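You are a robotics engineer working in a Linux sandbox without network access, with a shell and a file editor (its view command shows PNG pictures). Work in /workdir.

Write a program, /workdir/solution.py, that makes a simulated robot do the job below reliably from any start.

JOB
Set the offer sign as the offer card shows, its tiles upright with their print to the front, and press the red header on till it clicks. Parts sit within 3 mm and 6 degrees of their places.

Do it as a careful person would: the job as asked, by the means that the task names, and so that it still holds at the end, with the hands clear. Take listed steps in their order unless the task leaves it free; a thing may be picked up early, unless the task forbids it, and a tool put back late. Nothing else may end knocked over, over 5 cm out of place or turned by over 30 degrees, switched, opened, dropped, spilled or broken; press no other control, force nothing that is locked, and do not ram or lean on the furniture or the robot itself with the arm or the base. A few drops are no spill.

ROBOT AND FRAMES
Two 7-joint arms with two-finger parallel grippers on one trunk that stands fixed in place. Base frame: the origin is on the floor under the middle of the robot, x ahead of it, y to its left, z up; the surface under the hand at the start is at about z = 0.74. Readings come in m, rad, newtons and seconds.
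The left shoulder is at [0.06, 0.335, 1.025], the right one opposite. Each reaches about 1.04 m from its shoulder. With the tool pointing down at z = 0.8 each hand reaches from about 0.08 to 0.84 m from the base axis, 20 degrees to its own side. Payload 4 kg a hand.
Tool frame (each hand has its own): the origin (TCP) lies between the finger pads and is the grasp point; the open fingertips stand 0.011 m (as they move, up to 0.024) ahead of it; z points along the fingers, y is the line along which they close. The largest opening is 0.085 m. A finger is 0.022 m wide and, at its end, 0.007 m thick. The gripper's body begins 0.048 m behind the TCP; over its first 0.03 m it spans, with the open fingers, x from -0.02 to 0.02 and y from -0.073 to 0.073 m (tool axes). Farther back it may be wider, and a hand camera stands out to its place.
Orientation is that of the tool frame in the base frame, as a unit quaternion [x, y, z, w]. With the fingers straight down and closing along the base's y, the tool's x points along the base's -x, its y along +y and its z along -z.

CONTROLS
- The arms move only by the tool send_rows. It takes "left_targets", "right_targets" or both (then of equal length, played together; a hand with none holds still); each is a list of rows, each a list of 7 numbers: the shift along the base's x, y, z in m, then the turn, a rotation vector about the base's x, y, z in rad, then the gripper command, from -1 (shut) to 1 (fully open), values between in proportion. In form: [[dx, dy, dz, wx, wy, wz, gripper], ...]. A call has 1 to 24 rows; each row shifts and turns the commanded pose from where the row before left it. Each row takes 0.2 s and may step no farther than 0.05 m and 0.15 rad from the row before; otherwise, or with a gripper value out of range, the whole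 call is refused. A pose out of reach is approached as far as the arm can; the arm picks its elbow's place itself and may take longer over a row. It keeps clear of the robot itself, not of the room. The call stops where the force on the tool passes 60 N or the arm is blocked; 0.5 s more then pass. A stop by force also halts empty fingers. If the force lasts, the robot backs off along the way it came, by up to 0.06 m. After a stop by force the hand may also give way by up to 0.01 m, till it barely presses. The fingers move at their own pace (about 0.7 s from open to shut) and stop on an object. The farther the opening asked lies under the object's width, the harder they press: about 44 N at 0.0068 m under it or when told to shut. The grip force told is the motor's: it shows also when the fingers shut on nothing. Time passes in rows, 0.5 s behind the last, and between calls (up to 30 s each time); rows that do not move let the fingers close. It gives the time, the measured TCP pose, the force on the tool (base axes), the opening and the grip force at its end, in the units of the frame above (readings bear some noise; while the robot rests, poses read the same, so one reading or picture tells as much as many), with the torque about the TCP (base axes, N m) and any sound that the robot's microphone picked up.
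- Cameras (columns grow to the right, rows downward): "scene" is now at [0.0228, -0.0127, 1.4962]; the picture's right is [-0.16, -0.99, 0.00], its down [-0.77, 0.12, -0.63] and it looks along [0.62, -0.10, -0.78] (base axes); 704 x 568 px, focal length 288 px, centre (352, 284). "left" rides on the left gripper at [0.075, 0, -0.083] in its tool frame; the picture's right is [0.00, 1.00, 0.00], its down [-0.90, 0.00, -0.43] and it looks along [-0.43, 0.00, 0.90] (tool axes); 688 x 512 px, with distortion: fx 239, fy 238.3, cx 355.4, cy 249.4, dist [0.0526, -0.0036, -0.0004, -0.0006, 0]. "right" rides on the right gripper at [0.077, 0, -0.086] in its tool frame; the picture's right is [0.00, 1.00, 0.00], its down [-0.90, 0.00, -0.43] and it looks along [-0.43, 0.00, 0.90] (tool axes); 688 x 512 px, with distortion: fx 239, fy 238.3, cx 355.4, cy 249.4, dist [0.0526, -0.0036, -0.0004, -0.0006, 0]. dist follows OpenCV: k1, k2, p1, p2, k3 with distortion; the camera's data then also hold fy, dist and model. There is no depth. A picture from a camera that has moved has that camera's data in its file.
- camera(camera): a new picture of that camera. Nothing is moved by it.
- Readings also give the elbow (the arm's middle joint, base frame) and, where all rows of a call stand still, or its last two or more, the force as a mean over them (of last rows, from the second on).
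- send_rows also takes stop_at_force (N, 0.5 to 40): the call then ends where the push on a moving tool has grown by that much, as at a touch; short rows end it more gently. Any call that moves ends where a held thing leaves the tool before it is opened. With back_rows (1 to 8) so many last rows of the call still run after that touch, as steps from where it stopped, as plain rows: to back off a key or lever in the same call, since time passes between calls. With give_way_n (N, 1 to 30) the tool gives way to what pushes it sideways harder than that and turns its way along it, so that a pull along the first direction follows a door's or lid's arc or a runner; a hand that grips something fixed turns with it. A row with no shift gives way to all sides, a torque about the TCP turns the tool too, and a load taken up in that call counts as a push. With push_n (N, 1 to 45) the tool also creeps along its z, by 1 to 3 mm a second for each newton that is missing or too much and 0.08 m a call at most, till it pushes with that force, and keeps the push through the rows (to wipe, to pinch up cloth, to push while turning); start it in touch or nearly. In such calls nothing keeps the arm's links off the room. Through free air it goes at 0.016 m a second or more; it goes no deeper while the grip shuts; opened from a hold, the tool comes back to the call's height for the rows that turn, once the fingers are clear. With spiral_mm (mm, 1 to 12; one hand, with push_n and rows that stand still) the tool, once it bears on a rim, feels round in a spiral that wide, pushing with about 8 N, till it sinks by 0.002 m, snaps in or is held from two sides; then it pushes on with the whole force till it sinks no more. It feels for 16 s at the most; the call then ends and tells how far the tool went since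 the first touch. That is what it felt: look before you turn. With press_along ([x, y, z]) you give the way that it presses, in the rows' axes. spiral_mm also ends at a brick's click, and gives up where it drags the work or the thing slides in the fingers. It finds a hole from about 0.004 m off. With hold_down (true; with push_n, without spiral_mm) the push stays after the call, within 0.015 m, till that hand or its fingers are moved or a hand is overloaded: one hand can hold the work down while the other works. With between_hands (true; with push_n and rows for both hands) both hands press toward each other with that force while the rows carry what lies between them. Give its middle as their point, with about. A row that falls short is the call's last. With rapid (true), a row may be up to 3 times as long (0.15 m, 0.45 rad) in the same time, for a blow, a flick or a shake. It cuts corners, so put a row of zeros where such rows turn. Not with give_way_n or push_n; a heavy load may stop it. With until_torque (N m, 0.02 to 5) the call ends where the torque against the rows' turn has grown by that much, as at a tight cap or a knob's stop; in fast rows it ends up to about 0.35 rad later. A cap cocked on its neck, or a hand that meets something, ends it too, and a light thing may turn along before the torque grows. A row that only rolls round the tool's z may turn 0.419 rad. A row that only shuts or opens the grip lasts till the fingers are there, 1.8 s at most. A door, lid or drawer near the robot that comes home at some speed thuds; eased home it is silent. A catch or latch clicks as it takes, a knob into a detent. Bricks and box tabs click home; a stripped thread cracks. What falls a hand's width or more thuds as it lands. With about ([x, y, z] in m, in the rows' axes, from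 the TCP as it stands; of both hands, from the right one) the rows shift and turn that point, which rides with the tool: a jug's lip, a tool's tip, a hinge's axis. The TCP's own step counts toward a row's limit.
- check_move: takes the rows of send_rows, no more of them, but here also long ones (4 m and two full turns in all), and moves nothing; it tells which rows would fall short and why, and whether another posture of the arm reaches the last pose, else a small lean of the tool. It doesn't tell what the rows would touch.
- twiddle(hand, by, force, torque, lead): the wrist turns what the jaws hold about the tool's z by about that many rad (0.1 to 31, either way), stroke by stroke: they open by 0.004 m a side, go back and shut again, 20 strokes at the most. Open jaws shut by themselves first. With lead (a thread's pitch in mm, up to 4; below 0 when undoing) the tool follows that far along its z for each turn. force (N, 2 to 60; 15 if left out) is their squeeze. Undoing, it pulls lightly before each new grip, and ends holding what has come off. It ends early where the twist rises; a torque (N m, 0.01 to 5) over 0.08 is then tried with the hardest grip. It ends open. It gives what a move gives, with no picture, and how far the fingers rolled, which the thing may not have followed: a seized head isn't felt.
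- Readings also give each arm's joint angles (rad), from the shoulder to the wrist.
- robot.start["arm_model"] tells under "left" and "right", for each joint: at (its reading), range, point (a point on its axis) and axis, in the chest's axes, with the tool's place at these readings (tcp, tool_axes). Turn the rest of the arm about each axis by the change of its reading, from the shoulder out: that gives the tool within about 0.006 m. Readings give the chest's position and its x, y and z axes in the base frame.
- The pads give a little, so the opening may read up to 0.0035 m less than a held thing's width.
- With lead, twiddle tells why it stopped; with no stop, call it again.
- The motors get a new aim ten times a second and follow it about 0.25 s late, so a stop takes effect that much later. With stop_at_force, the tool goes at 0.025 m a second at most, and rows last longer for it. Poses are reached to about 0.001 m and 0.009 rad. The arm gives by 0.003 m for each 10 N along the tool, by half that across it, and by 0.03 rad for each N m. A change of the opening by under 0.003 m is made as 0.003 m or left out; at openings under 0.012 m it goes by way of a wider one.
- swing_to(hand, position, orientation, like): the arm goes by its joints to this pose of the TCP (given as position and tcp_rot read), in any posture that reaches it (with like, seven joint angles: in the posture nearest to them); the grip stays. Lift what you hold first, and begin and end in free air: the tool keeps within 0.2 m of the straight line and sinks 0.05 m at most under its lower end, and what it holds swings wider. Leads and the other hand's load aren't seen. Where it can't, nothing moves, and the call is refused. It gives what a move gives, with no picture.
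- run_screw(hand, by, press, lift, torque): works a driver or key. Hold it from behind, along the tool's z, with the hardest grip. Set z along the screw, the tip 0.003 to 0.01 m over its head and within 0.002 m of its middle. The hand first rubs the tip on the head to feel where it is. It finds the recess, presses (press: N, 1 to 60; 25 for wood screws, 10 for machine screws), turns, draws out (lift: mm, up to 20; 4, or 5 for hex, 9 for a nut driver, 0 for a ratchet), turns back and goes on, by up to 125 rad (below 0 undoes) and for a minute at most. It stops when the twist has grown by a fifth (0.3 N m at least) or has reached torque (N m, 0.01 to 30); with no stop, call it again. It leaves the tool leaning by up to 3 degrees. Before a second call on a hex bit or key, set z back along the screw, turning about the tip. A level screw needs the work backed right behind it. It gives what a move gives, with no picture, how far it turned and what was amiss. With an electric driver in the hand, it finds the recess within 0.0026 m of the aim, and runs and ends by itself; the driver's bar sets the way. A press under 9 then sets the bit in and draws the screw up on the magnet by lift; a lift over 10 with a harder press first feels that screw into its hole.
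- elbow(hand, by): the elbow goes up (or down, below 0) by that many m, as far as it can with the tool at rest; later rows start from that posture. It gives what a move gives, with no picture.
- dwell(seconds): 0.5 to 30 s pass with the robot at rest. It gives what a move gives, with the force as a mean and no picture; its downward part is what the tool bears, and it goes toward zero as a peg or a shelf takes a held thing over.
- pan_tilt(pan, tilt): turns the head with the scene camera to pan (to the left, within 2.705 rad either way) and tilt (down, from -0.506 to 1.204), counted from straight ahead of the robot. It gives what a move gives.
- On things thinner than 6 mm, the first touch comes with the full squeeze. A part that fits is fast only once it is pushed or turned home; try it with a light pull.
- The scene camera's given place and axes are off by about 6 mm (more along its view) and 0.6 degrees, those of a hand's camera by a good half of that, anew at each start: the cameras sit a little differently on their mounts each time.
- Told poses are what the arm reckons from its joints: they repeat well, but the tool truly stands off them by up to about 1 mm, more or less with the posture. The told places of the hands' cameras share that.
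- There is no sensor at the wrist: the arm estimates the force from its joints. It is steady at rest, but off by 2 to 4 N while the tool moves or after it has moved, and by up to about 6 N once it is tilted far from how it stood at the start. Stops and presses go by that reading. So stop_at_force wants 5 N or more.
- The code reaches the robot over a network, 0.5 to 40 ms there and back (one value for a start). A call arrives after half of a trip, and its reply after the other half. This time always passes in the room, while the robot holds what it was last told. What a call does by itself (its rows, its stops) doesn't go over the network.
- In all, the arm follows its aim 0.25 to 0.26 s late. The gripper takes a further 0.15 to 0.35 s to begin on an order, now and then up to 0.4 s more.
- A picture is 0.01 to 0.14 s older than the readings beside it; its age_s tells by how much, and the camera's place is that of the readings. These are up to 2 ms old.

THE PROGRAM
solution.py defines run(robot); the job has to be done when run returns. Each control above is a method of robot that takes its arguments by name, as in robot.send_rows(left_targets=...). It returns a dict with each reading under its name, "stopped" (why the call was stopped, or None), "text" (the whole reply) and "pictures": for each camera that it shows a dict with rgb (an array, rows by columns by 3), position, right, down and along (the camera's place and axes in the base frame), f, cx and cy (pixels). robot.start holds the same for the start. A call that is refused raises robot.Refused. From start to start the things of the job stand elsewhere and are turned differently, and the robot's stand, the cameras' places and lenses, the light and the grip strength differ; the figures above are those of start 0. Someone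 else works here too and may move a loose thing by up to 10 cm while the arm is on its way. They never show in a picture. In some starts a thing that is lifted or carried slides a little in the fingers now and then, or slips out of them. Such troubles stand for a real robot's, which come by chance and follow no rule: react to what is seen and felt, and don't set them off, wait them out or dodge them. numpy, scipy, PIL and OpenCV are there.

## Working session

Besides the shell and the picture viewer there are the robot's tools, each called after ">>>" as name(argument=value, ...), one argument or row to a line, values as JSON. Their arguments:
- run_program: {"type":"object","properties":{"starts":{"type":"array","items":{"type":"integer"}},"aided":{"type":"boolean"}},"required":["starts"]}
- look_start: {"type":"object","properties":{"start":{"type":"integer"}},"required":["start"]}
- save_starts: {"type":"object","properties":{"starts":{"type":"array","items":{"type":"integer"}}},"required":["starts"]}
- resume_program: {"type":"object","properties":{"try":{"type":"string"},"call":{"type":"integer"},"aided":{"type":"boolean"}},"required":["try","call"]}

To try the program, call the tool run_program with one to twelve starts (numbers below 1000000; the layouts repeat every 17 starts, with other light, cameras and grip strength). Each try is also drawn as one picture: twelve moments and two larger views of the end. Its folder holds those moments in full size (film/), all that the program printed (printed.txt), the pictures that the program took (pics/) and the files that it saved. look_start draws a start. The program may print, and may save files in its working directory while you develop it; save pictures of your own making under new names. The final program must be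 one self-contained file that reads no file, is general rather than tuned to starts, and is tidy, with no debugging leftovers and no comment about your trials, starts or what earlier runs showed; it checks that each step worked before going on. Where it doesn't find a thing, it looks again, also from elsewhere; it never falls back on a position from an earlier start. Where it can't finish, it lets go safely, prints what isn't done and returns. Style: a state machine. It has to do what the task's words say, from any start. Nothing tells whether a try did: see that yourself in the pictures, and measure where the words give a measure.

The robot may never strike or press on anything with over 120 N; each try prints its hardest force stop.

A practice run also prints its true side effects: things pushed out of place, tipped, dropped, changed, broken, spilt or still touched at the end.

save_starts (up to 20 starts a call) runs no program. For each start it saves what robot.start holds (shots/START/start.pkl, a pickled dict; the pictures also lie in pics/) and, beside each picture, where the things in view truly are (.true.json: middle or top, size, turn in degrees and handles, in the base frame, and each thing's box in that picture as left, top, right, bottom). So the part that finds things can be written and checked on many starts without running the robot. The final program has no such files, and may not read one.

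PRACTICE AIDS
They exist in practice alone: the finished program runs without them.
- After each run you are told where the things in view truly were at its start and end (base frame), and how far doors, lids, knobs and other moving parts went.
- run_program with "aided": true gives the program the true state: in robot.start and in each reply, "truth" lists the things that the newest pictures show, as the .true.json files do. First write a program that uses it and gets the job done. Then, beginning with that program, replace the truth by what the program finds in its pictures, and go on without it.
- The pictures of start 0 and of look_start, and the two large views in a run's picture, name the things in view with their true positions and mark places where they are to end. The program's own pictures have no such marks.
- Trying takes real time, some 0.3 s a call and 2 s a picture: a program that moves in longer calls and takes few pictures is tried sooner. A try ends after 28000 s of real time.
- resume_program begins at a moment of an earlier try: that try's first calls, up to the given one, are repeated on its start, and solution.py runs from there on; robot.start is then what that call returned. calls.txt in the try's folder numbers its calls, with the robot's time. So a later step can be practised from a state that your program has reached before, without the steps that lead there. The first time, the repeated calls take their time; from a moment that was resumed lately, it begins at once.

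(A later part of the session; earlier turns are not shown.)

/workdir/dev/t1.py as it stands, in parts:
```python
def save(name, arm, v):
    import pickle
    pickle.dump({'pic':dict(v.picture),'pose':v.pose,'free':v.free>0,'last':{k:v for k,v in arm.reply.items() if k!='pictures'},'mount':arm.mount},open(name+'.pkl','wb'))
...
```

>>> run_program(
  starts=[411,501,502,503],
)

```text
start 411: the program ran to its end; ended at 644 s after 363 calls; force stops 0; side effects: none; picture: runs/053_start411/film.png
truly, at the start (base frame, m): letter n tile middle [0.449, 0.27, 0.769], turned -77.0 degrees; figure seven tile middle [0.465, 0.202, 0.769], turned -77.0 degrees; letter s tile middle [0.48, 0.133, 0.769], turned -77.0 degrees; stroke tile middle [0.531, 0.289, 0.769], turned -77.0 degrees; letter d tile middle [0.563, 0.153, 0.769], turned -77.0 degrees; letter l tile middle [0.614, 0.308, 0.769], turned -77.0 degrees; letter p tile middle [0.536, -0.26, 0.769], turned -106.0 degrees; letter y tile middle [0.517, -0.327, 0.769], turned -106.0 degrees; rupee tile middle [0.498, -0.394, 0.769], turned -106.0 degrees; letter i tile middle [0.618, -0.283, 0.769], turned -106.0 degrees; figure nine tile middle [0.599, -0.35, 0.769], turned -106.0 degrees; letter o tile middle [0.58, -0.417, 0.769], turned -106.0 degrees; red sign header middle [0.557, -0.093, 0.759], turned -78.0 degrees; figure six tile middle [0.547, 0.221, 0.769], turned -77.0 degrees; tile stand middle [0.547, 0.221, 0.748], turned -77.0 degrees
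truly, at the end (base frame, m): letter n tile middle [0.67, -0.035, 0.831], turned -90.0 degrees; figure seven tile middle [0.67, -0.034, 0.785], turned -90.0 degrees; letter s tile middle [0.67, -0.137, 0.877], turned -90.0 degrees; stroke tile middle [0.67, -0.136, 0.785], turned -90.0 degrees; letter d tile middle [0.67, 0.017, 0.877], turned -90.0 degrees; letter l tile middle [0.669, -0.085, 0.831], turned -90.0 degrees; letter p tile middle [0.67, -0.086, 0.877], turned -90.0 degrees; letter y tile middle [0.67, -0.136, 0.831], turned -90.0 degrees; rupee tile middle [0.67, 0.017, 0.785], turned -90.0 degrees; letter i tile middle [0.67, -0.035, 0.877], turned -89.0 degrees; figure nine tile middle [0.67, -0.085, 0.785], turned -90.0 degrees; letter o tile middle [0.67, 0.017, 0.831], turned -90.0 degrees; red sign header middle [0.67, -0.06, 0.925], turned -90.0 degrees; figure six tile middle [0.547, 0.221, 0.769], turned -77.0 degrees; tile stand middle [0.547, 0.221, 0.748], turned -77.0 degrees; tile stand middle [0.599, -0.35, 0.748], turned -106.0 degrees
The sign is set and the header is on.

start 501: the program ran to its end; ended at 564 s after 318 calls; force stops 0; side effects: none; picture: runs/053_start501/film.png
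truly, at the start (base frame, m): letter n tile middle [0.572, 0.276, 0.769], turned -89.0 degrees; figure seven tile middle [0.573, 0.206, 0.769], turned -89.0 degrees; letter s tile middle [0.574, 0.136, 0.769], turned -89.0 degrees; stroke tile middle [0.657, 0.277, 0.769], turned -89.0 degrees; letter d tile middle [0.659, 0.137, 0.769], turned -89.0 degrees; letter l tile middle [0.742, 0.278, 0.769], turned -89.0 degrees; letter p tile middle [0.479, -0.229, 0.769], turned -109.0 degrees; letter y tile middle [0.456, -0.295, 0.769], turned -109.0 degrees; rupee tile middle [0.434, -0.362, 0.769], turned -109.0 degrees; letter i tile middle [0.56, -0.257, 0.769], turned -109.0 degrees; figure nine tile middle [0.537, -0.323, 0.769], turned -109.0 degrees; letter o tile middle [0.514, -0.389, 0.769], turned -109.0 degrees; red sign header middle [0.541, -0.057, 0.759], turned -87.0 degrees
truly, at the end (base frame, m): letter n tile middle [0.67, -0.035, 0.831], turned -90.0 degrees; figure seven tile middle [0.67, -0.035, 0.785], turned -90.0 degrees; letter s tile middle [0.67, -0.137, 0.877], turned -90.0 degrees; stroke tile middle [0.67, -0.137, 0.785], turned -89.0 degrees; letter d tile middle [0.67, 0.017, 0.877], turned -90.0 degrees; letter l tile middle [0.67, -0.086, 0.831], turned -90.0 degrees; letter p tile middle [0.67, -0.086, 0.877], turned -90.0 degrees; letter y tile middle [0.669, -0.137, 0.831], turned -90.0 degrees; rupee tile middle [0.671, 0.016, 0.785], turned -90.0 degrees; letter i tile middle [0.67, -0.035, 0.877], turned -90.0 degrees; figure nine tile middle [0.67, -0.085, 0.785], turned -90.0 degrees; letter o tile middle [0.671, 0.016, 0.831], turned -90.0 degrees; red sign header middle [0.67, -0.06, 0.925], turned 90.0 degrees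; tile stand middle [0.537, -0.323, 0.748], turned -109.0 degrees; figure one tile middle [0.617, -0.351, 0.769], turned -109.0 degrees; figure six tile middle [0.658, 0.208, 0.769], turned -89.0 degrees
The sign is set and the header is on.

start 502: the program ran to its end; ended at 542 s after 318 calls; force stops 0; side effects: none; picture: runs/053_start502/film.png
truly, at the start (base frame, m): letter n tile middle [0.599, 0.282, 0.769], turned -113.0 degrees; figure seven tile middle [0.571, 0.218, 0.769], turned -113.0 degrees; letter s tile middle [0.544, 0.154, 0.769], turned -113.0 degrees; stroke tile middle [0.677, 0.249, 0.769], turned -113.0 degrees; letter d tile middle [0.622, 0.12, 0.769], turned -113.0 degrees; letter l tile middle [0.755, 0.215, 0.769], turned -113.0 degrees; letter p tile middle [0.58, -0.28, 0.769], turned -107.0 degrees; letter y tile middle [0.561, -0.347, 0.769], turned -107.0 degrees; rupee tile middle [0.541, -0.414, 0.769], turned -107.0 degrees; letter i tile middle [0.662, -0.304, 0.769], turned -107.0 degrees; figure nine tile middle [0.642, -0.371, 0.769], turned -107.0 degrees; letter o tile middle [0.622, -0.438, 0.769], turned -107.0 degrees; red sign header middle [0.557, -0.078, 0.759], turned -72.0 degrees; figure six tile middle [0.649, 0.185, 0.769], turned -113.0 degrees; tile stand middle [0.649, 0.185, 0.748], turned -113.0 degrees
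truly, at the end (base frame, m): letter n tile middle [0.72, -0.085, 0.831], turned -90.0 degrees; figure seven tile middle [0.72, -0.084, 0.785], turned -90.0 degrees; letter s tile middle [0.72, -0.186, 0.877], turned -90.0 degrees; stroke tile middle [0.72, -0.187, 0.785], turned -90.0 degrees; letter d tile middle [0.72, -0.033, 0.877], turned -90.0 degrees; letter l tile middle [0.72, -0.135, 0.831], turned -90.0 degrees; letter p tile middle [0.72, -0.135, 0.877], turned -90.0 degrees; letter y tile middle [0.72, -0.187, 0.831], turned -90.0 degrees; rupee tile middle [0.72, -0.034, 0.785], turned -90.0 degrees; letter i tile middle [0.72, -0.084, 0.877], turned -90.0 degrees; figure nine tile middle [0.721, -0.135, 0.785], turned -90.0 degrees; letter o tile middle [0.72, -0.033, 0.831], turned -90.0 degrees; red sign header middle [0.72, -0.11, 0.925], turned -90.0 degrees; figure six tile middle [0.649, 0.185, 0.769], turned -113.0 degrees; tile stand middle [0.649, 0.185, 0.748], turned -113.0 degrees; tile stand middle [0.642, -0.371, 0.748], turned -107.0 degrees
The sign is set and the header is on.

start 503: the program ran to its end; ended at 756 s after 398 calls; force stops 0; side effects: none; picture: runs/053_start503/film.png
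truly, at the start (base frame, m): letter n tile middle [0.45, 0.223, 0.769], turned -59.0 degrees; figure seven tile middle [0.486, 0.163, 0.769], turned -59.0 degrees; letter s tile middle [0.523, 0.103, 0.769], turned -59.0 degrees; stroke tile middle [0.522, 0.267, 0.769], turned -59.0 degrees; letter d tile middle [0.595, 0.148, 0.769], turned -59.0 degrees; letter l tile middle [0.595, 0.312, 0.769], turned -59.0 degrees; letter p tile middle [0.499, -0.22, 0.769], turned -108.0 degrees; letter y tile middle [0.477, -0.286, 0.769], turned -108.0 degrees; rupee tile middle [0.454, -0.352, 0.769], turned -108.0 degrees; letter i tile middle [0.579, -0.247, 0.769], turned -108.0 degrees; figure nine tile middle [0.557, -0.313, 0.769], turned -108.0 degrees; letter o tile middle [0.535, -0.379, 0.769], turned -108.0 degrees; red sign header middle [0.496, -0.066, 0.753], turned -51.0 degrees; tile stand middle [0.557, -0.313, 0.748], turned -108.0 degrees
truly, at the end (base frame, m): letter n tile middle [0.67, -0.034, 0.831], turned -90.0 degrees; figure seven tile middle [0.67, -0.035, 0.785], turned -90.0 degrees; letter s tile middle [0.67, -0.137, 0.877], turned -90.0 degrees; stroke tile middle [0.67, -0.136, 0.785], turned -90.0 degrees; letter d tile middle [0.67, 0.018, 0.877], turned -90.0 degrees; letter l tile middle [0.67, -0.085, 0.831], turned -90.0 degrees; letter p tile middle [0.67, -0.086, 0.877], turned -90.0 degrees; letter y tile middle [0.67, -0.136, 0.831], turned -90.0 degrees; rupee tile middle [0.67, 0.018, 0.785], turned -90.0 degrees; letter i tile middle [0.67, -0.034, 0.877], turned -90.0 degrees; figure nine tile middle [0.67, -0.085, 0.785], turned -90.0 degrees; letter o tile middle [0.669, 0.017, 0.831], turned -90.0 degrees;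 red sign header middle [0.67, -0.06, 0.925], turned 90.0 degrees; figure six tile middle [0.559, 0.208, 0.769], turned -59.0 degrees; tile stand middle [0.559, 0.208, 0.748], turned -59.0 degrees; tile stand middle [0.557, -0.313, 0.748], turned -109.0 degrees
The sign is set and the header is on.
```

```bash
cd /workdir && cat > dev/seq.py <<'E'
import sys,glob,os
# compact order of a final-build run's pictures
for r in sorted(d for a in sys.argv[1:] for d in glob.glob(f'runs/{a}')):
    fs=sorted(glob.glob(r+'/pics/*.png'),key=lambda p:int(os.path.basename(p).split('_')[0]))[3:]
    print(r[5:],len(fs),''.join(os.path.basename(f).split('_')[1][0] for f in fs))
E
python3 dev/seq.py '053_*' 052_start416 052_start417; python3 - <<'E'
import glob,os
from PIL import Image, ImageDraw
runs=sorted(glob.glob('/workdir/runs/053_start*'))
S=Image.new('RGB',(4*344,256))
for k,r in enumerate(runs):
    f=sorted(glob.glob(r+'/pics/*.png'),key=lambda p:int(os.path.basename(p).split('_')[0]))[6]
    im=Image.open(f).convert('RGB').resize((344,256)); ImageDraw.Draw(im).text((4,240),r[-3:]+' '+os.path.basename(f),fill=(255,255,0)); S.paste(im,(k*344,0))
S.save('/workdir/pics/a.png')
E
```

```text
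052_start416 124 srlllrrrrrrrlllllrrrrrlllllrrrrrlllllllllllllllllsrrrrlllllrrrrrrrrlllllrrrrrrrrrrlllllllrrrrllrrsrrrrlllllsrrrrrsrrrrllllll
052_start417 76 srlllrrrrrrrlllllrrrrrlllllrrrrrllllllllllrrrrrlllllrrrrrrrrrrlllllsrrrrrrrr
053_start411 88 srslllrrrrrrrlllllrrrrrrlllllllllllllllrrrrrllllllllllrrrrrlllllrrrrrrrrrrlllllsrrrrrrrr
053_start501 77 srslllrrrrrrrlllllrrrrrlllllrrrrrllllllllllrrrrrlllllrrrrrrrrrrlllllsrrrrrrrr
053_start502 77 srslllrrrrrrrlllllrrrrrlllllrrrrrllllllllllrrrrrlllllrrrrrrrrrrlllllsrrrrrrrr
053_start503 92 srslllrrrrrrrlllllrrrrrlllllrrrrrllllllllllrrrrrlllllrrrrrrrrrrlllllsrrrrllllsrrrsrrrrllllll
```

View /workdir/pics/a.png

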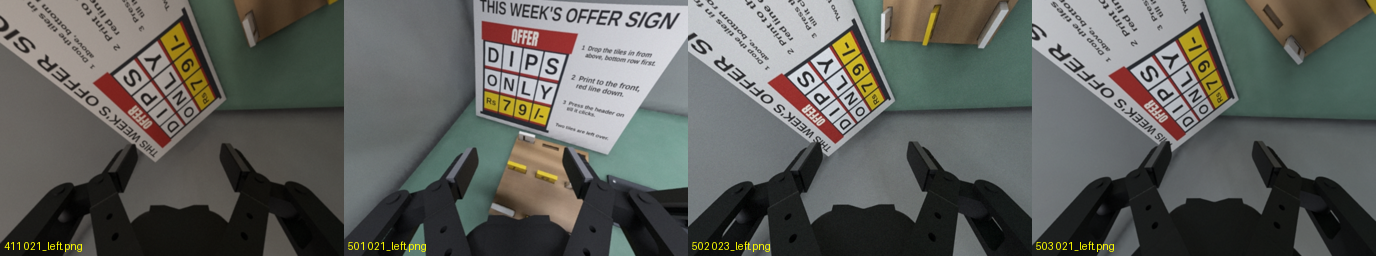

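```bash
cd /workdir && cat > dev/part.py <<'E'
import sys,glob,os
from PIL import Image, ImageDraw
# part.py run:first-last[/step] ... -> pics/a.png
ims=[]
for a in sys.argv[1:]:
    r,_,sp=a.partition(':'); fs=sorted(glob.glob(f'runs/{r}/pics/*.png'),key=lambda p:int(os.path.basename(p).split('_')[0]))[3:]
    for part in sp.split(','):
        lo,_,hi=part.partition('-')
        for i in range(int(lo),int(hi or lo)+1):
            im=Image.open(fs[i]).convert('RGB').resize((275,205)); ImageDraw.Draw(im).text((4,192),f'{r[-3:]} {i} '+os.path.basename(fs[i])[:-4],fill=(255,255,0)); ims.append(im)
S=Image.new('RGB',(5*275,(len(ims)+4)//5*205))
for k,im in enumerate(ims): S.paste(im,(k%5*275,k//5*205))
S.save('pics/a.png')
E
python3 dev/part.py 053_start411:24-33 053_start503:72-81
```

```text
(no output)
```

View /workdir/pics/a.png

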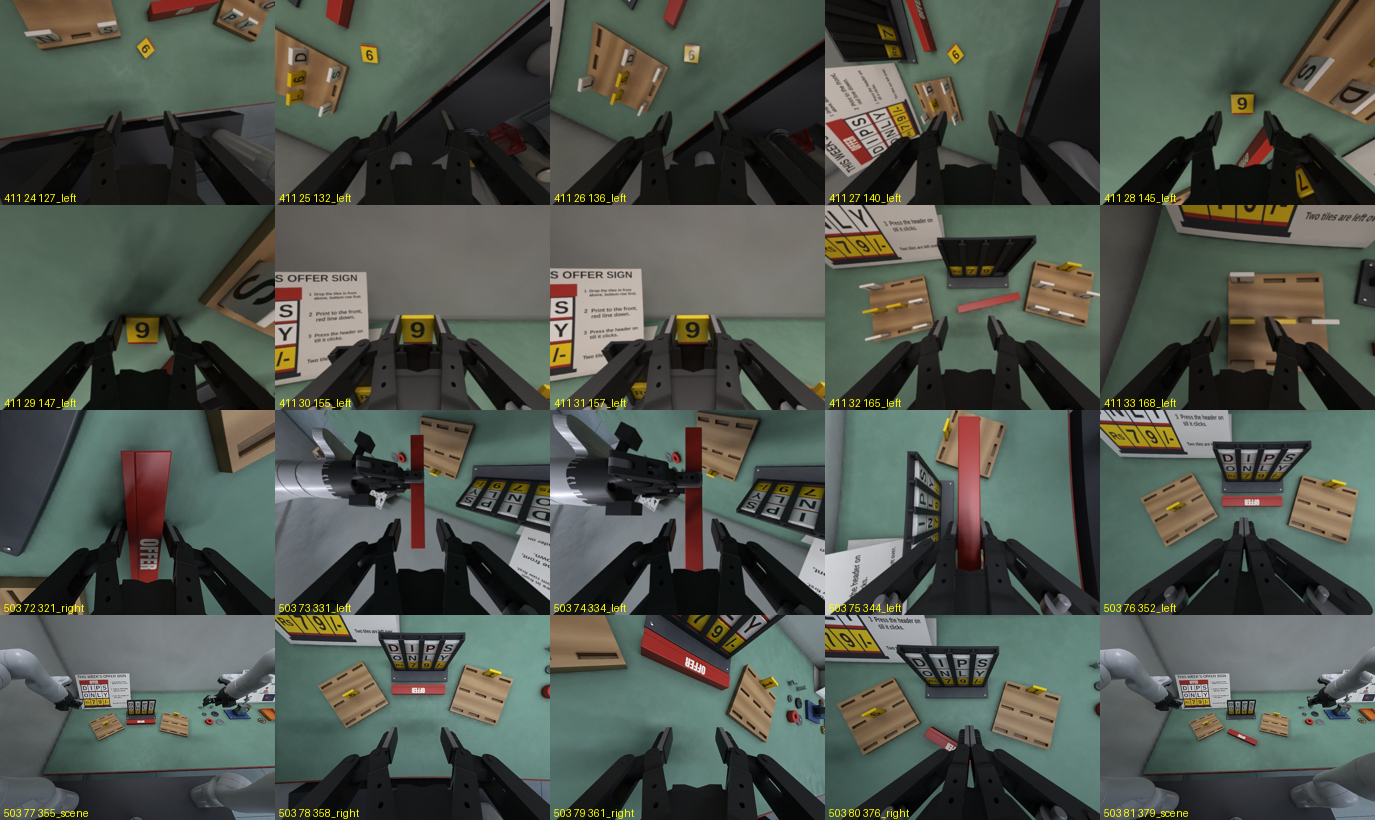

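```bash
cd /workdir && cp solution.py dev/solution_053.py && cp -r src dev/src_053
```

```text
(no output)
```

>>> run_program(
  starts=[504,505,506,507,508,509,510,511,512,514,515,516],
)

```text
start 504: the program ran to its end; ended at 549 s after 313 calls; force stops 0; side effects: none; picture: runs/054_start504/film.png
truly, at the start (base frame, m): letter n tile middle [0.432, 0.23, 0.769], turned -63.0 degrees; figure seven tile middle [0.463, 0.168, 0.769], turned -63.0 degrees; letter s tile middle [0.495, 0.105, 0.769], turned -63.0 degrees; stroke tile middle [0.508, 0.268, 0.769], turned -63.0 degrees; letter d tile middle [0.571, 0.143, 0.769], turned -63.0 degrees; letter l tile middle [0.584, 0.307, 0.769], turned -63.0 degrees; letter p tile middle [0.561, -0.275, 0.769], turned -96.0 degrees; letter y tile middle [0.554, -0.345, 0.769], turned -96.0 degrees; rupee tile middle [0.547, -0.415, 0.769], turned -96.0 degrees; letter i tile middle [0.645, -0.284, 0.769], turned -96.0 degrees; figure nine tile middle [0.638, -0.353, 0.769], turned -96.0 degrees; letter o tile middle [0.632, -0.423, 0.769], turned -96.0 degrees; red sign header middle [0.555, -0.092, 0.759], turned -78.0 degrees
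truly, at the end (base frame, m): letter n tile middle [0.67, -0.035, 0.831], turned -90.0 degrees; figure seven tile middle [0.671, -0.035, 0.785], turned -90.0 degrees; letter s tile middle [0.67, -0.137, 0.877], turned -90.0 degrees; stroke tile middle [0.67, -0.137, 0.785], turned -90.0 degrees; letter d tile middle [0.67, 0.017, 0.877], turned -90.0 degrees; letter l tile middle [0.67, -0.086, 0.831], turned -89.0 degrees; letter p tile middle [0.67, -0.086, 0.877], turned -90.0 degrees; letter y tile middle [0.671, -0.137, 0.831], turned -90.0 degrees; rupee tile middle [0.67, 0.018, 0.785], turned -90.0 degrees; letter i tile middle [0.67, -0.035, 0.877], turned -90.0 degrees; figure nine tile middle [0.67, -0.085, 0.785], turned -90.0 degrees; letter o tile middle [0.67, 0.017, 0.831], turned -90.0 degrees; red sign header middle [0.67, -0.06, 0.925], turned -90.0 degrees; figure six tile middle [0.539, 0.206, 0.769], turned -63.0 degrees; tile stand middle [0.539, 0.206, 0.748], turned -63.0 degrees; tile stand middle [0.638, -0.353, 0.748], turned -96.0 degrees
The sign is set and the header is on.

start 505: the program ran to its end; ended at 529 s after 305 calls; force stops 0; side effects: none; picture: runs/054_start505/film.png
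truly, at the start (base frame, m): letter n tile middle [0.59, 0.4, 0.769], turned -86.0 degrees; figure seven tile middle [0.596, 0.33, 0.769], turned -86.0 degrees; letter s tile middle [0.601, 0.261, 0.769], turned -86.0 degrees; stroke tile middle [0.675, 0.407, 0.769], turned -86.0 degrees; letter d tile middle [0.686, 0.267, 0.769], turned -86.0 degrees; letter l tile middle [0.76, 0.413, 0.769], turned -86.0 degrees; letter p tile middle [0.574, -0.169, 0.769], turned -85.0 degrees; letter y tile middle [0.58, -0.239, 0.769], turned -85.0 degrees; rupee tile middle [0.586, -0.308, 0.769], turned -85.0 degrees; letter i tile middle [0.658, -0.161, 0.769], turned -85.0 degrees; figure nine tile middle [0.664, -0.231, 0.769], turned -85.0 degrees; letter o tile middle [0.671, -0.301, 0.769], turned -85.0 degrees; red sign header middle [0.595, 0.058, 0.759], turned -94.0 degrees; tile stand middle [0.664, -0.231, 0.748], turned -85.0 degrees
truly, at the end (base frame, m): letter n tile middle [0.72, 0.065, 0.831], turned -90.0 degrees; figure seven tile middle [0.721, 0.065, 0.785], turned -90.0 degrees; letter s tile middle [0.72, -0.037, 0.877], turned -90.0 degrees; stroke tile middle [0.72, -0.036, 0.785], turned -90.0 degrees; letter d tile middle [0.72, 0.117, 0.877], turned -90.0 degrees; letter l tile middle [0.72, 0.014, 0.831], turned -91.0 degrees; letter p tile middle [0.72, 0.014, 0.877], turned -91.0 degrees; letter y tile middle [0.72, -0.037, 0.831], turned -90.0 degrees; rupee tile middle [0.72, 0.116, 0.785], turned -90.0 degrees; letter i tile middle [0.721, 0.066, 0.877], turned -90.0 degrees; figure nine tile middle [0.721, 0.014, 0.785], turned -90.0 degrees; letter o tile middle [0.721, 0.117, 0.831], turned -90.0 degrees; red sign header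 middle [0.72, 0.04, 0.925], turned -90.0 degrees; figure six tile middle [0.681, 0.337, 0.769], turned -86.0 degrees; tile stand middle [0.665, -0.231, 0.748], turned -85.0 degrees; tile stand middle [0.681, 0.337, 0.748], turned -86.0 degrees
The sign is set and the header is on.

start 506: the program ran to its end; ended at 577 s after 328 calls; force stops 0; side effects: none; picture: runs/054_start506/film.png
truly, at the start (base frame, m): letter n tile middle [0.427, 0.291, 0.769], turned -77.0 degrees; figure seven tile middle [0.443, 0.223, 0.769], turned -77.0 degrees; letter s tile middle [0.459, 0.155, 0.769], turned -77.0 degrees; stroke tile middle [0.51, 0.311, 0.769], turned -77.0 degrees; letter d tile middle [0.542, 0.174, 0.769], turned -77.0 degrees; letter l tile middle [0.592, 0.33, 0.769], turned -77.0 degrees; letter p tile middle [0.548, -0.187, 0.769], turned -107.0 degrees; letter y tile middle [0.528, -0.254, 0.769], turned -107.0 degrees; rupee tile middle [0.508, -0.321, 0.769], turned -107.0 degrees; letter i tile middle [0.629, -0.211, 0.769], turned -107.0 degrees; figure nine tile middle [0.609, -0.278, 0.769], turned -107.0 degrees; letter o tile middle [0.589, -0.345, 0.769], turned -107.0 degrees; red sign header middle [0.508, -0.032, 0.753], turned -136.0 degrees; figure six tile middle [0.526, 0.243, 0.769], turned -77.0 degrees; tile stand middle [0.609, -0.278, 0.748], turned -107.0 degrees; tile stand middle [0.526, 0.243, 0.748], turned -77.0 degrees
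truly, at the end (base frame, m): letter n tile middle [0.67, 0.016, 0.831], turned -91.0 degrees; figure seven tile middle [0.67, 0.016, 0.785], turned -90.0 degrees; letter s tile middle [0.67, -0.087, 0.877], turned -90.0 degrees; stroke tile middle [0.67, -0.086, 0.785], turned -90.0 degrees; letter d tile middle [0.671, 0.067, 0.877], turned -90.0 degrees; letter l tile middle [0.671, -0.036, 0.831], turned -90.0 degrees; letter p tile middle [0.67, -0.035, 0.877], turned -90.0 degrees; letter y tile middle [0.67, -0.087, 0.831], turned -90.0 degrees; rupee tile middle [0.67, 0.067, 0.785], turned -90.0 degrees; letter i tile middle [0.67, 0.015, 0.877], turned -90.0 degrees; figure nine tile middle [0.67, -0.036, 0.785], turned -90.0 degrees; letter o tile middle [0.671, 0.067, 0.831], turned -90.0 degrees; red sign header middle [0.67, -0.01, 0.925], turned 90.0 degrees; figure six tile middle [0.526, 0.243, 0.769], turned -77.0 degrees; tile stand middle [0.526, 0.243, 0.748], turned -77.0 degrees; tile stand middle [0.609, -0.278, 0.748], turned -107.0 degrees
The sign is set and the header is on.

start 507: the program ran to its end; ended at 585 s after 326 calls; force stops 0; side effects: none; picture: runs/054_start507/film.png
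truly, at the start (base frame, m): letter n tile middle [0.507, 0.287, 0.769], turned -95.0 degrees; figure seven tile middle [0.5, 0.218, 0.769], turned -95.0 degrees; letter s tile middle [0.493, 0.148, 0.769], turned -95.0 degrees; stroke tile middle [0.591, 0.279, 0.769], turned -95.0 degrees; letter d tile middle [0.578, 0.14, 0.769], turned -95.0 degrees; letter l tile middle [0.676, 0.271, 0.769], turned -95.0 degrees; letter p tile middle [0.509, -0.247, 0.769], turned -86.0 degrees; letter y tile middle [0.513, -0.317, 0.769], turned -86.0 degrees; rupee tile middle [0.518, -0.387, 0.769], turned -86.0 degrees; letter i tile middle [0.594, -0.242, 0.769], turned -86.0 degrees; figure nine tile middle [0.598, -0.311, 0.769], turned -86.0 degrees; letter o tile middle [0.603, -0.381, 0.769], turned -86.0 degrees; red sign header middle [0.501, -0.036, 0.759], turned -89.0 degrees
truly, at the end (base frame, m): letter n tile middle [0.67, -0.035, 0.831], turned -90.0 degrees; figure seven tile middle [0.669, -0.034, 0.785], turned -90.0 degrees; letter s tile middle [0.67, -0.136, 0.877], turned -90.0 degrees; stroke tile middle [0.67, -0.136, 0.785], turned -90.0 degrees; letter d tile middle [0.67, 0.017, 0.877], turned -90.0 degrees; letter l tile middle [0.671, -0.086, 0.831], turned -90.0 degrees; letter p tile middle [0.67, -0.085, 0.877], turned -90.0 degrees; letter y tile middle [0.67, -0.137, 0.831], turned -90.0 degrees; rupee tile middle [0.67, 0.017, 0.785], turned -90.0 degrees; letter i tile middle [0.67, -0.035, 0.877], turned -91.0 degrees; figure nine tile middle [0.67, -0.086, 0.785], turned -90.0 degrees; letter o tile middle [0.67, 0.017, 0.831], turned -90.0 degrees; red sign header middle [0.67, -0.06, 0.925], turned -90.0 degrees; figure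 six tile middle [0.585, 0.21, 0.769], turned -95.0 degrees; tile stand middle [0.585, 0.21, 0.748], turned -95.0 degrees; tile stand middle [0.599, -0.312, 0.748], turned -86.0 degrees
The sign is set and the header is on.

start 508: the program ran to its end; ended at 603 s after 329 calls; force stops 0; side effects: none; picture: runs/054_start508/film.png
truly, at the start (base frame, m): letter n tile middle [0.63, 0.312, 0.769], turned -94.0 degrees; figure seven tile middle [0.625, 0.242, 0.769], turned -94.0 degrees; letter s tile middle [0.62, 0.172, 0.769], turned -94.0 degrees; stroke tile middle [0.715, 0.306, 0.769], turned -94.0 degrees; letter d tile middle [0.705, 0.166, 0.769], turned -94.0 degrees; letter l tile middle [0.799, 0.3, 0.769], turned -94.0 degrees; letter p tile middle [0.672, -0.222, 0.769], turned -104.0 degrees; letter y tile middle [0.656, -0.29, 0.769], turned -104.0 degrees; rupee tile middle [0.639, -0.358, 0.769], turned -104.0 degrees; letter i tile middle [0.755, -0.242, 0.769], turned -104.0 degrees; figure nine tile middle [0.738, -0.31, 0.769], turned -104.0 degrees; letter o tile middle [0.722, -0.378, 0.769], turned -104.0 degrees; red sign header middle [0.542, 0.014, 0.759], turned -99.0 degrees; figure six tile middle [0.71, 0.236, 0.769], turned -94.0 degrees
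truly, at the end (base frame, m): letter n tile middle [0.721, 0.016, 0.831], turned -90.0 degrees; figure seven tile middle [0.72, 0.016, 0.785], turned -90.0 degrees; letter s tile middle [0.72, -0.087, 0.877], turned -91.0 degrees; stroke tile middle [0.72, -0.087, 0.785], turned -90.0 degrees; letter d tile middle [0.72, 0.067, 0.877], turned -90.0 degrees; letter l tile middle [0.719, -0.035, 0.831], turned -90.0 degrees; letter p tile middle [0.72, -0.035, 0.877], turned -90.0 degrees; letter y tile middle [0.72, -0.087, 0.831], turned -90.0 degrees; rupee tile middle [0.72, 0.067, 0.785], turned -90.0 degrees; letter i tile middle [0.72, 0.016, 0.877], turned -91.0 degrees; figure nine tile middle [0.72, -0.035, 0.785], turned -90.0 degrees; letter o tile middle [0.721, 0.067, 0.831], turned -90.0 degrees; red sign header middle [0.72, -0.01, 0.925], turned -90.0 degrees; figure six tile middle [0.71, 0.236, 0.769], turned -94.0 degrees; red bumper middle [0.62, -0.54, 0.751], turned -90.0 degrees; tile stand middle [0.71, 0.236, 0.748], turned -94.0 degrees
The sign is set and the header is on.

start 509: the program ran to its end; ended at 580 s after 343 calls; force stops 0; side effects: none; picture: runs/054_start509/film.png
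truly, at the start (base frame, m): letter n tile middle [0.589, 0.268, 0.769], turned -90.0 degrees; figure seven tile middle [0.589, 0.198, 0.769], turned -90.0 degrees; letter s tile middle [0.59, 0.128, 0.769], turned -90.0 degrees; stroke tile middle [0.674, 0.269, 0.769], turned -90.0 degrees; letter d tile middle [0.675, 0.129, 0.769], turned -90.0 degrees; letter l tile middle [0.759, 0.269, 0.769], turned -90.0 degrees; letter p tile middle [0.537, -0.293, 0.769], turned -72.0 degrees; letter y tile middle [0.559, -0.36, 0.769], turned -72.0 degrees; rupee tile middle [0.582, -0.426, 0.769], turned -72.0 degrees; letter i tile middle [0.618, -0.266, 0.769], turned -72.0 degrees; figure nine tile middle [0.64, -0.333, 0.769], turned -72.0 degrees; letter o tile middle [0.662, -0.399, 0.769], turned -72.0 degrees; red sign header middle [0.518, -0.061, 0.759], turned -76.0 degrees; figure six tile middle [0.674, 0.199, 0.769], turned -90.0 degrees
truly, at the end (base frame, m): letter n tile middle [0.67, -0.034, 0.831], turned -90.0 degrees; figure seven tile middle [0.67, -0.035, 0.785], turned -90.0 degrees; letter s tile middle [0.67, -0.137, 0.877], turned -90.0 degrees; stroke tile middle [0.67, -0.137, 0.785], turned -90.0 degrees; letter d tile middle [0.67, 0.016, 0.877], turned -90.0 degrees; letter l tile middle [0.67, -0.086, 0.831], turned -90.0 degrees; letter p tile middle [0.67, -0.085, 0.877], turned -90.0 degrees; letter y tile middle [0.671, -0.137, 0.831], turned -90.0 degrees; rupee tile middle [0.67, 0.017, 0.785], turned -90.0 degrees; letter i tile middle [0.67, -0.035, 0.877], turned -90.0 degrees; figure nine tile middle [0.67, -0.086, 0.785], turned -90.0 degrees; letter o tile middle [0.67, 0.017, 0.831], turned -90.0 degrees; red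 sign header middle [0.67, -0.06, 0.925], turned -90.0 degrees; tile stand middle [0.64, -0.333, 0.748], turned -72.0 degrees; figure six tile middle [0.675, 0.199, 0.769], turned -90.0 degrees; red bumper middle [0.57, -0.59, 0.751], turned -90.0 degrees
The sign is set and the header is on.

start 510: the program ran to its end; ended at 556 s after 318 calls; force stops 0; side effects: none; picture: runs/054_start510/film.png
truly, at the start (base frame, m): letter n tile middle [0.535, 0.218, 0.769], turned -65.0 degrees; figure seven tile middle [0.565, 0.155, 0.769], turned -65.0 degrees; letter s tile middle [0.595, 0.092, 0.769], turned -65.0 degrees; stroke tile middle [0.612, 0.255, 0.769], turned -65.0 degrees; letter d tile middle [0.672, 0.129, 0.769], turned -65.0 degrees; letter l tile middle [0.688, 0.292, 0.769], turned -65.0 degrees; letter p tile middle [0.557, -0.287, 0.769], turned -114.0 degrees; letter y tile middle [0.528, -0.35, 0.769], turned -114.0 degrees; rupee tile middle [0.499, -0.414, 0.769], turned -114.0 degrees; letter i tile middle [0.634, -0.322, 0.769], turned -114.0 degrees; figure nine tile middle [0.605, -0.386, 0.769], turned -114.0 degrees; letter o tile middle [0.576, -0.449, 0.769], turned -114.0 degrees; red sign header middle [0.505, -0.072, 0.759], turned -63.0 degrees
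truly, at the end (base frame, m): letter n tile middle [0.67, -0.085, 0.831], turned -90.0 degrees; figure seven tile middle [0.67, -0.085, 0.785], turned -90.0 degrees; letter s tile middle [0.67, -0.187, 0.877], turned -90.0 degrees; stroke tile middle [0.67, -0.186, 0.785], turned -90.0 degrees; letter d tile middle [0.67, -0.033, 0.877], turned -90.0 degrees; letter l tile middle [0.671, -0.135, 0.831], turned -90.0 degrees; letter p tile middle [0.67, -0.136, 0.877], turned -90.0 degrees; letter y tile middle [0.67, -0.186, 0.831], turned -90.0 degrees; rupee tile middle [0.67, -0.032, 0.785], turned -90.0 degrees; letter i tile middle [0.67, -0.084, 0.877], turned -89.0 degrees; figure nine tile middle [0.67, -0.135, 0.785], turned -90.0 degrees; letter o tile middle [0.67, -0.033, 0.831], turned -90.0 degrees; red sign header middle [0.67, -0.11, 0.925], turned -90.0 degrees; figure six tile middle [0.642, 0.192, 0.769], turned -65.0 degrees; tile stand middle [0.605, -0.386, 0.748], turned -114.0 degrees; tile stand middle [0.642, 0.192, 0.748], turned -65.0 degrees
The sign is set and the header is on.

start 511: the program ran to its end; ended at 555 s after 317 calls; force stops 0; side effects: none; picture: runs/054_start511/film.png
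truly, at the start (base frame, m): letter n tile middle [0.5, 0.3, 0.769], turned -114.0 degrees; figure seven tile middle [0.472, 0.236, 0.769], turned -114.0 degrees; letter s tile middle [0.443, 0.172, 0.769], turned -114.0 degrees; stroke tile middle [0.578, 0.266, 0.769], turned -114.0 degrees; letter d tile middle [0.521, 0.138, 0.769], turned -114.0 degrees; letter l tile middle [0.655, 0.231, 0.769], turned -114.0 degrees; letter p tile middle [0.568, -0.312, 0.769], turned -65.0 degrees; letter y tile middle [0.598, -0.375, 0.769], turned -65.0 degrees; rupee tile middle [0.628, -0.439, 0.769], turned -65.0 degrees; letter i tile middle [0.645, -0.276, 0.769], turned -65.0 degrees; figure nine tile middle [0.675, -0.339, 0.769], turned -65.0 degrees; letter o tile middle [0.705, -0.403, 0.769], turned -65.0 degrees; red sign header middle [0.525, -0.062, 0.759], turned -105.0 degrees; figure six tile middle [0.549, 0.202, 0.769], turned -114.0 degrees
truly, at the end (base frame, m): letter n tile middle [0.67, -0.034, 0.831], turned -89.0 degrees; figure seven tile middle [0.67, -0.034, 0.785], turned -90.0 degrees; letter s tile middle [0.67, -0.137, 0.877], turned -90.0 degrees; stroke tile middle [0.67, -0.137, 0.785], turned -90.0 degrees; letter d tile middle [0.67, 0.017, 0.877], turned -90.0 degrees; letter l tile middle [0.67, -0.085, 0.831], turned -90.0 degrees; letter p tile middle [0.67, -0.085, 0.877], turned -90.0 degrees; letter y tile middle [0.67, -0.137, 0.831], turned -90.0 degrees; rupee tile middle [0.67, 0.017, 0.785], turned -90.0 degrees; letter i tile middle [0.67, -0.035, 0.877], turned -90.0 degrees; figure nine tile middle [0.67, -0.085, 0.785], turned -89.0 degrees; letter o tile middle [0.67, 0.017, 0.831], turned -90.0 degrees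; red sign header middle [0.67, -0.06, 0.925], turned 90.0 degrees; figure six tile middle [0.549, 0.202, 0.769], turned -114.0 degrees; tile stand middle [0.55, 0.202, 0.748], turned -114.0 degrees; red bumper middle [0.57, -0.59, 0.751], turned -90.0 degrees
The sign is set and the header is on.

start 512: the program ran to its end; ended at 538 s after 308 calls; force stops 0; side effects: none; picture: runs/054_start512/film.png
truly, at the start (base frame, m): letter n tile middle [0.553, 0.241, 0.769], turned -72.0 degrees; figure seven tile middle [0.574, 0.174, 0.769], turned -72.0 degrees; letter s tile middle [0.596, 0.108, 0.769], turned -72.0 degrees; stroke tile middle [0.633, 0.267, 0.769], turned -72.0 degrees; letter d tile middle [0.677, 0.134, 0.769], turned -72.0 degrees; letter l tile middle [0.714, 0.293, 0.769], turned -72.0 degrees; letter p tile middle [0.478, -0.258, 0.769], turned -85.0 degrees; letter y tile middle [0.484, -0.328, 0.769], turned -85.0 degrees; rupee tile middle [0.491, -0.398, 0.769], turned -85.0 degrees; letter i tile middle [0.563, -0.25, 0.769], turned -85.0 degrees; figure nine tile middle [0.569, -0.32, 0.769], turned -85.0 degrees; letter o tile middle [0.576, -0.39, 0.769], turned -85.0 degrees; red sign header middle [0.608, -0.063, 0.759], turned -103.0 degrees; figure six tile middle [0.655, 0.2, 0.769], turned -72.0 degrees; tile stand middle [0.655, 0.2, 0.748], turned -72.0 degrees; tile stand middle [0.569, -0.32, 0.748], turned -85.0 degrees
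truly, at the end (base frame, m): letter n tile middle [0.72, -0.035, 0.831], turned -90.0 degrees; figure seven tile middle [0.72, -0.035, 0.785], turned -90.0 degrees; letter s tile middle [0.72, -0.137, 0.877], turned -90.0 degrees; stroke tile middle [0.72, -0.137, 0.785], turned -90.0 degrees; letter d tile middle [0.72, 0.017, 0.877], turned -90.0 degrees; letter l tile middle [0.72, -0.085, 0.831], turned -90.0 degrees; letter p tile middle [0.721, -0.085, 0.877], turned -90.0 degrees; letter y tile middle [0.72, -0.136, 0.831], turned -90.0 degrees; rupee tile middle [0.721, 0.016, 0.785], turned -90.0 degrees; letter i tile middle [0.72, -0.034, 0.877], turned -89.0 degrees; figure nine tile middle [0.72, -0.086, 0.785], turned -90.0 degrees; letter o tile middle [0.72, 0.017, 0.831], turned -90.0 degrees; red sign header middle [0.72, -0.06, 0.925], turned -90.0 degrees; tile stand middle [0.569, -0.32, 0.748], turned -85.0 degrees; figure six tile middle [0.655, 0.2, 0.769], turned -72.0 degrees; figure one tile middle [0.654, -0.312, 0.769], turned -85.0 degrees
The sign is set and the header is on.

start 514: the program ran to its end; ended at 542 s after 322 calls; force stops 0; side effects: none; picture: runs/054_start514/film.png
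truly, at the start (base frame, m): letter n tile middle [0.581, 0.329, 0.769], turned -98.0 degrees; figure seven tile middle [0.571, 0.26, 0.769], turned -98.0 degrees; letter s tile middle [0.562, 0.19, 0.769], turned -98.0 degrees; stroke tile middle [0.665, 0.317, 0.769], turned -98.0 degrees; letter d tile middle [0.646, 0.179, 0.769], turned -98.0 degrees; letter l tile middle [0.749, 0.306, 0.769], turned -98.0 degrees; letter p tile middle [0.593, -0.231, 0.769], turned -81.0 degrees; letter y tile middle [0.604, -0.3, 0.769], turned -81.0 degrees; rupee tile middle [0.614, -0.37, 0.769], turned -81.0 degrees; letter i tile middle [0.677, -0.218, 0.769], turned -81.0 degrees; figure nine tile middle [0.688, -0.287, 0.769], turned -81.0 degrees; letter o tile middle [0.698, -0.357, 0.769], turned -81.0 degrees; red sign header middle [0.493, -0.023, 0.759], turned -125.0 degrees; figure six tile middle [0.656, 0.248, 0.769], turned -98.0 degrees; tile stand middle [0.688, -0.287, 0.748], turned -81.0 degrees; tile stand middle [0.656, 0.248, 0.748], turned -98.0 degrees
truly, at the end (base frame, m): letter n tile middle [0.67, 0.016, 0.831], turned -90.0 degrees; figure seven tile middle [0.67, 0.016, 0.785], turned -90.0 degrees; letter s tile middle [0.67, -0.087, 0.877], turned -90.0 degrees; stroke tile middle [0.67, -0.086, 0.785], turned -90.0 degrees; letter d tile middle [0.67, 0.068, 0.877], turned -90.0 degrees; letter l tile middle [0.67, -0.035, 0.831], turned -90.0 degrees; letter p tile middle [0.671, -0.035, 0.877], turned -90.0 degrees; letter y tile middle [0.671, -0.087, 0.831], turned -90.0 degrees; rupee tile middle [0.67, 0.068, 0.785], turned -90.0 degrees; letter i tile middle [0.67, 0.016, 0.877], turned -90.0 degrees; figure nine tile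 middle [0.669, -0.036, 0.785], turned -90.0 degrees; letter o tile middle [0.67, 0.067, 0.831], turned -90.0 degrees; red sign header middle [0.67, -0.01, 0.925], turned -90.0 degrees; figure six tile middle [0.656, 0.248, 0.769], turned -98.0 degrees; red bumper middle [0.57, -0.54, 0.751], turned -90.0 degrees; tile stand middle [0.656, 0.248, 0.748], turned -98.0 degrees
The sign is set and the header is on.

start 515: the program ran to its end; ended at 802 s after 432 calls; force stops 0; side effects: none; picture: runs/054_start515/film.png
truly, at the start (base frame, m): letter n tile middle [0.535, 0.272, 0.769], turned -97.0 degrees; figure seven tile middle [0.526, 0.203, 0.769], turned -97.0 degrees; letter s tile middle [0.518, 0.133, 0.769], turned -97.0 degrees; stroke tile middle [0.619, 0.262, 0.769], turned -97.0 degrees; letter d tile middle [0.602, 0.123, 0.769], turned -97.0 degrees; letter l tile middle [0.704, 0.252, 0.769], turned -97.0 degrees; letter p tile middle [0.678, -0.287, 0.769], turned -90.0 degrees; letter y tile middle [0.678, -0.357, 0.769], turned -90.0 degrees; rupee tile middle [0.678, -0.427, 0.769], turned -90.0 degrees; letter i tile middle [0.763, -0.287, 0.769], turned -90.0 degrees; figure nine tile middle [0.763, -0.357, 0.769], turned -90.0 degrees; letter o tile middle [0.763, -0.427, 0.769], turned -90.0 degrees; red sign header middle [0.606, -0.107, 0.753], turned -134.0 degrees
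truly, at the end (base frame, m): letter n tile middle [0.77, -0.034, 0.831], turned -90.0 degrees; figure seven tile middle [0.77, -0.034, 0.785], turned -90.0 degrees; letter s tile middle [0.77, -0.137, 0.877], turned -90.0 degrees; stroke tile middle [0.77, -0.136, 0.785], turned -90.0 degrees; letter d tile middle [0.77, 0.017, 0.877], turned -90.0 degrees; letter l tile middle [0.77, -0.086, 0.831], turned -89.0 degrees; letter p tile middle [0.77, -0.086, 0.877], turned -90.0 degrees; letter y tile middle [0.77, -0.137, 0.831], turned -90.0 degrees; rupee tile middle [0.77, 0.017, 0.785], turned -90.0 degrees; letter i tile middle [0.771, -0.035, 0.877], turned -90.0 degrees; figure nine tile middle [0.771, -0.086, 0.785], turned -90.0 degrees; letter o tile middle [0.771, 0.017, 0.831], turned -90.0 degrees; red sign header middle [0.77, -0.06, 0.925], turned 90.0 degrees; figure six tile middle [0.611, 0.193, 0.769], turned -97.0 degrees; tile stand middle [0.611, 0.193, 0.748], turned -97.0 degrees; red bumper middle [0.67, -0.59, 0.751], turned -90.0 degrees
The sign is set and the header is on.

start 516: the program ran to its end; ended at 538 s after 319 calls; force stops 0; side effects: none; picture: runs/054_start516/film.png
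truly, at the start (base frame, m): letter n tile middle [0.578, 0.383, 0.769], turned -99.0 degrees; figure seven tile middle [0.567, 0.314, 0.769], turned -99.0 degrees; letter s tile middle [0.556, 0.245, 0.769], turned -99.0 degrees; stroke tile middle [0.662, 0.37, 0.769], turned -99.0 degrees; letter d tile middle [0.64, 0.232, 0.769], turned -99.0 degrees; letter l tile middle [0.746, 0.357, 0.769], turned -99.0 degrees; letter p tile middle [0.638, -0.17, 0.769], turned -88.0 degrees; letter y tile middle [0.641, -0.239, 0.769], turned -88.0 degrees; rupee tile middle [0.644, -0.309, 0.769], turned -88.0 degrees; letter i tile middle [0.723, -0.166, 0.769], turned -88.0 degrees; figure nine tile middle [0.726, -0.236, 0.769], turned -88.0 degrees; letter o tile middle [0.729, -0.306, 0.769], turned -88.0 degrees; red sign header middle [0.538, 0.025, 0.759], turned -68.0 degrees
truly, at the end (base frame, m): letter n tile middle [0.67, 0.065, 0.831], turned -90.0 degrees; figure seven tile middle [0.67, 0.065, 0.785], turned -90.0 degrees; letter s tile middle [0.67, -0.037, 0.877], turned -90.0 degrees; stroke tile middle [0.67, -0.037, 0.785], turned -89.0 degrees; letter d tile middle [0.67, 0.117, 0.877], turned -90.0 degrees; letter l tile middle [0.67, 0.014, 0.831], turned -90.0 degrees; letter p tile middle [0.67, 0.015, 0.877], turned -90.0 degrees; letter y tile middle [0.67, -0.037, 0.831], turned -90.0 degrees; rupee tile middle [0.67, 0.117, 0.785], turned -90.0 degrees; letter i tile middle [0.67, 0.066, 0.877], turned -90.0 degrees; figure nine tile middle [0.67, 0.015, 0.785], turned -90.0 degrees; letter o tile middle [0.671, 0.116, 0.831], turned -90.0 degrees; red sign header middle [0.67, 0.04, 0.925], turned -90.0 degrees; figure six tile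 middle [0.651, 0.301, 0.769], turned -99.0 degrees; tile stand middle [0.651, 0.301, 0.748], turned -99.0 degrees; red bumper middle [0.57, -0.49, 0.751], turned -90.0 degrees
The sign is set and the header is on.
```

```bash
cd /workdir && python3 dev/seq.py '054_*'; cmp solution.py runs/054_start516/solution.py && echo same; python3 - <<'E'
import glob,os
from PIL import Image, ImageDraw
runs=sorted(glob.glob('runs/05[34]_start*'))
S=Image.new('RGB',(4*320,4*236))
for k,r in enumerate(runs):
    f=sorted(glob.glob(r+'/pics/*.png'),key=lambda p:int(os.path.basename(p).split('_')[0]))[-1]
    im=Image.open(f).convert('RGB').crop((150,20,570,330)).resize((320,236)); ImageDraw.Draw(im).text((4,222),r[-3:],fill=(255,255,0)); S.paste(im,(k%4*320,k//4*236))
S.save('pics/b.png')
E
```

```text
054_start504 77 srslllrrrrrrrlllllrrrrrlllllrrrrrllllllllllrrrrrlllllrrrrrrrrrrlllllsrrrrrrrr
054_start505 76 slslllrrrrrrrlllllrrrrrlllllrrrrrllllllllllrrrrrlllllrrrrrrrrrlllllsllllllll
054_start506 79 srslllrrrrrrrlllllrrrrrlllllrrrrrllllllllllrrrrrlllllrrrrrrrrrrlllllsrrrrllllll
054_start507 81 srslllrrrrrrrlllllrrrrrlllllrrrrrllllllllllrrrrrlllllrrrrrrrrrrlllllsrrrsllrrrrrr
054_start508 77 srslllrrrrrrrlllllrrrrrlllllrrrrlllllllllllrrrrrlllllrrrrrrrrrrlllllsllrrrrrr
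054_start509 84 srslllrrrrrrrlllllrrrrrlllllrrrrrrrrrrrrrlllllllllrrrrrlllllrrrrrrrrrrlllllsrrrrrrrr
054_start510 77 srslllrrrrrrrlllllrrrrrlllllrrrrrllllllllllrrrrrlllllrrrrrrrrrrlllllsrrrrrrrr
054_start511 77 srslllrrrrrrrlllllrrrrrlllllrrrrrllllllllllrrrrrlllllrrrrrrrrrrlllllsrrrrrrrr
054_start512 77 srslllrrrrrrrlllllrrrrrlllllrrrrrllllllllllrrrrrlllllrrrrrrrrrrlllllsrrrrrrrr
054_start514 77 srslllrrrrrrrrrlllllrrrrrlllllrrrrrlllllllllrrrrrlllllrrrrrrrrrlllllsrrrrrrrr
054_start515 99 srslllrrrrrrrlllllrrrrrrrrrrrrsrrrrrrrrrlllllrrrrrllllllllllrrrrrlllllrrrrrrrrrrlllllsrrsrrllrrrrrr
054_start516 77 slslllrrrrrrrlllllrrrrrlllllrrrrrllllllllllrrrrrlllllrrrrrrrrrrlllllsllllllll
same
```

View /workdir/pics/b.png

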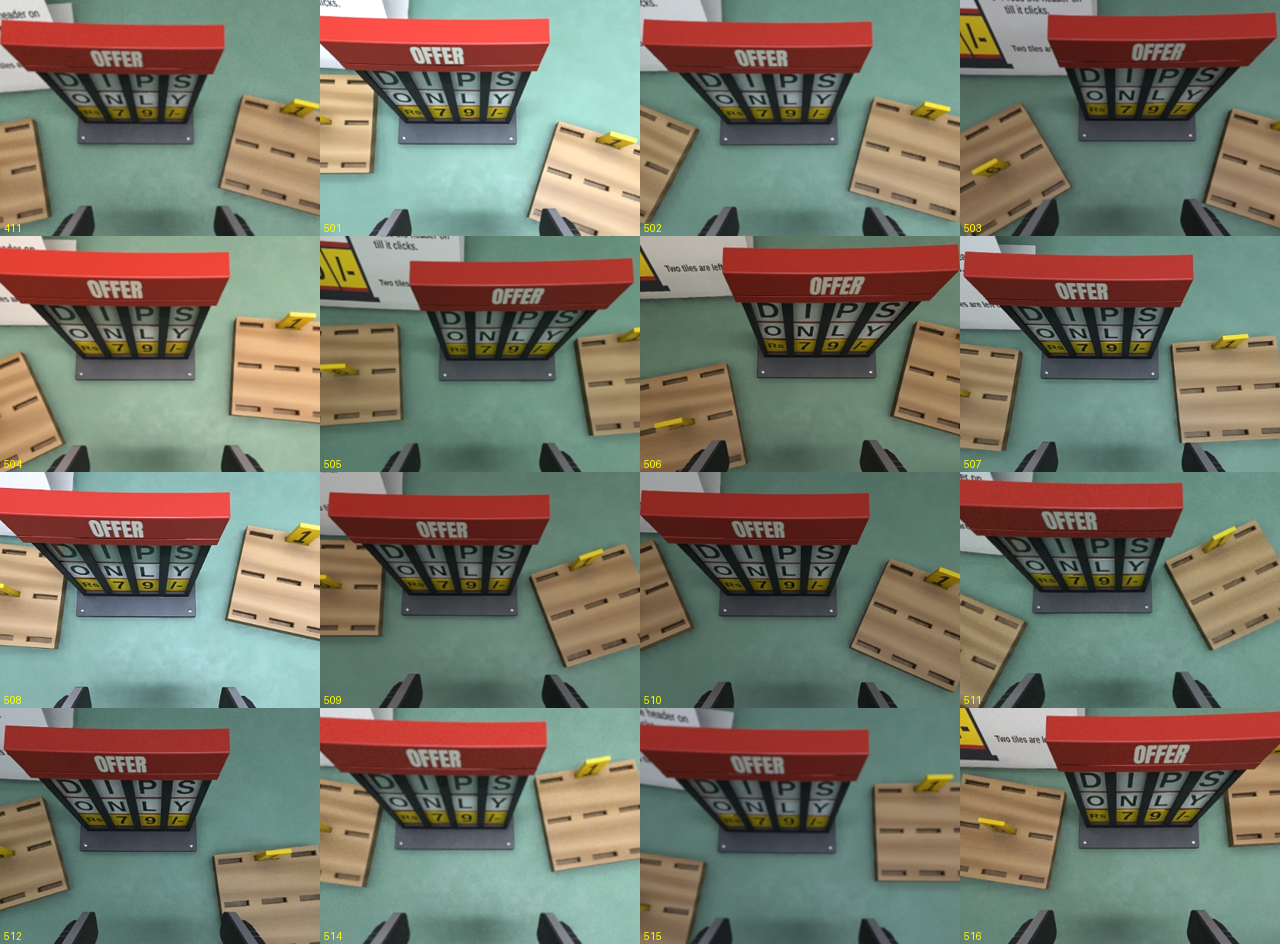

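```bash
cd /workdir && python3 dev/part.py 054_start507:69-73 054_start509:30-32,34,37 054_start514:10-14 054_start515:20,22,24,28,32
```

```text
(no output)
```

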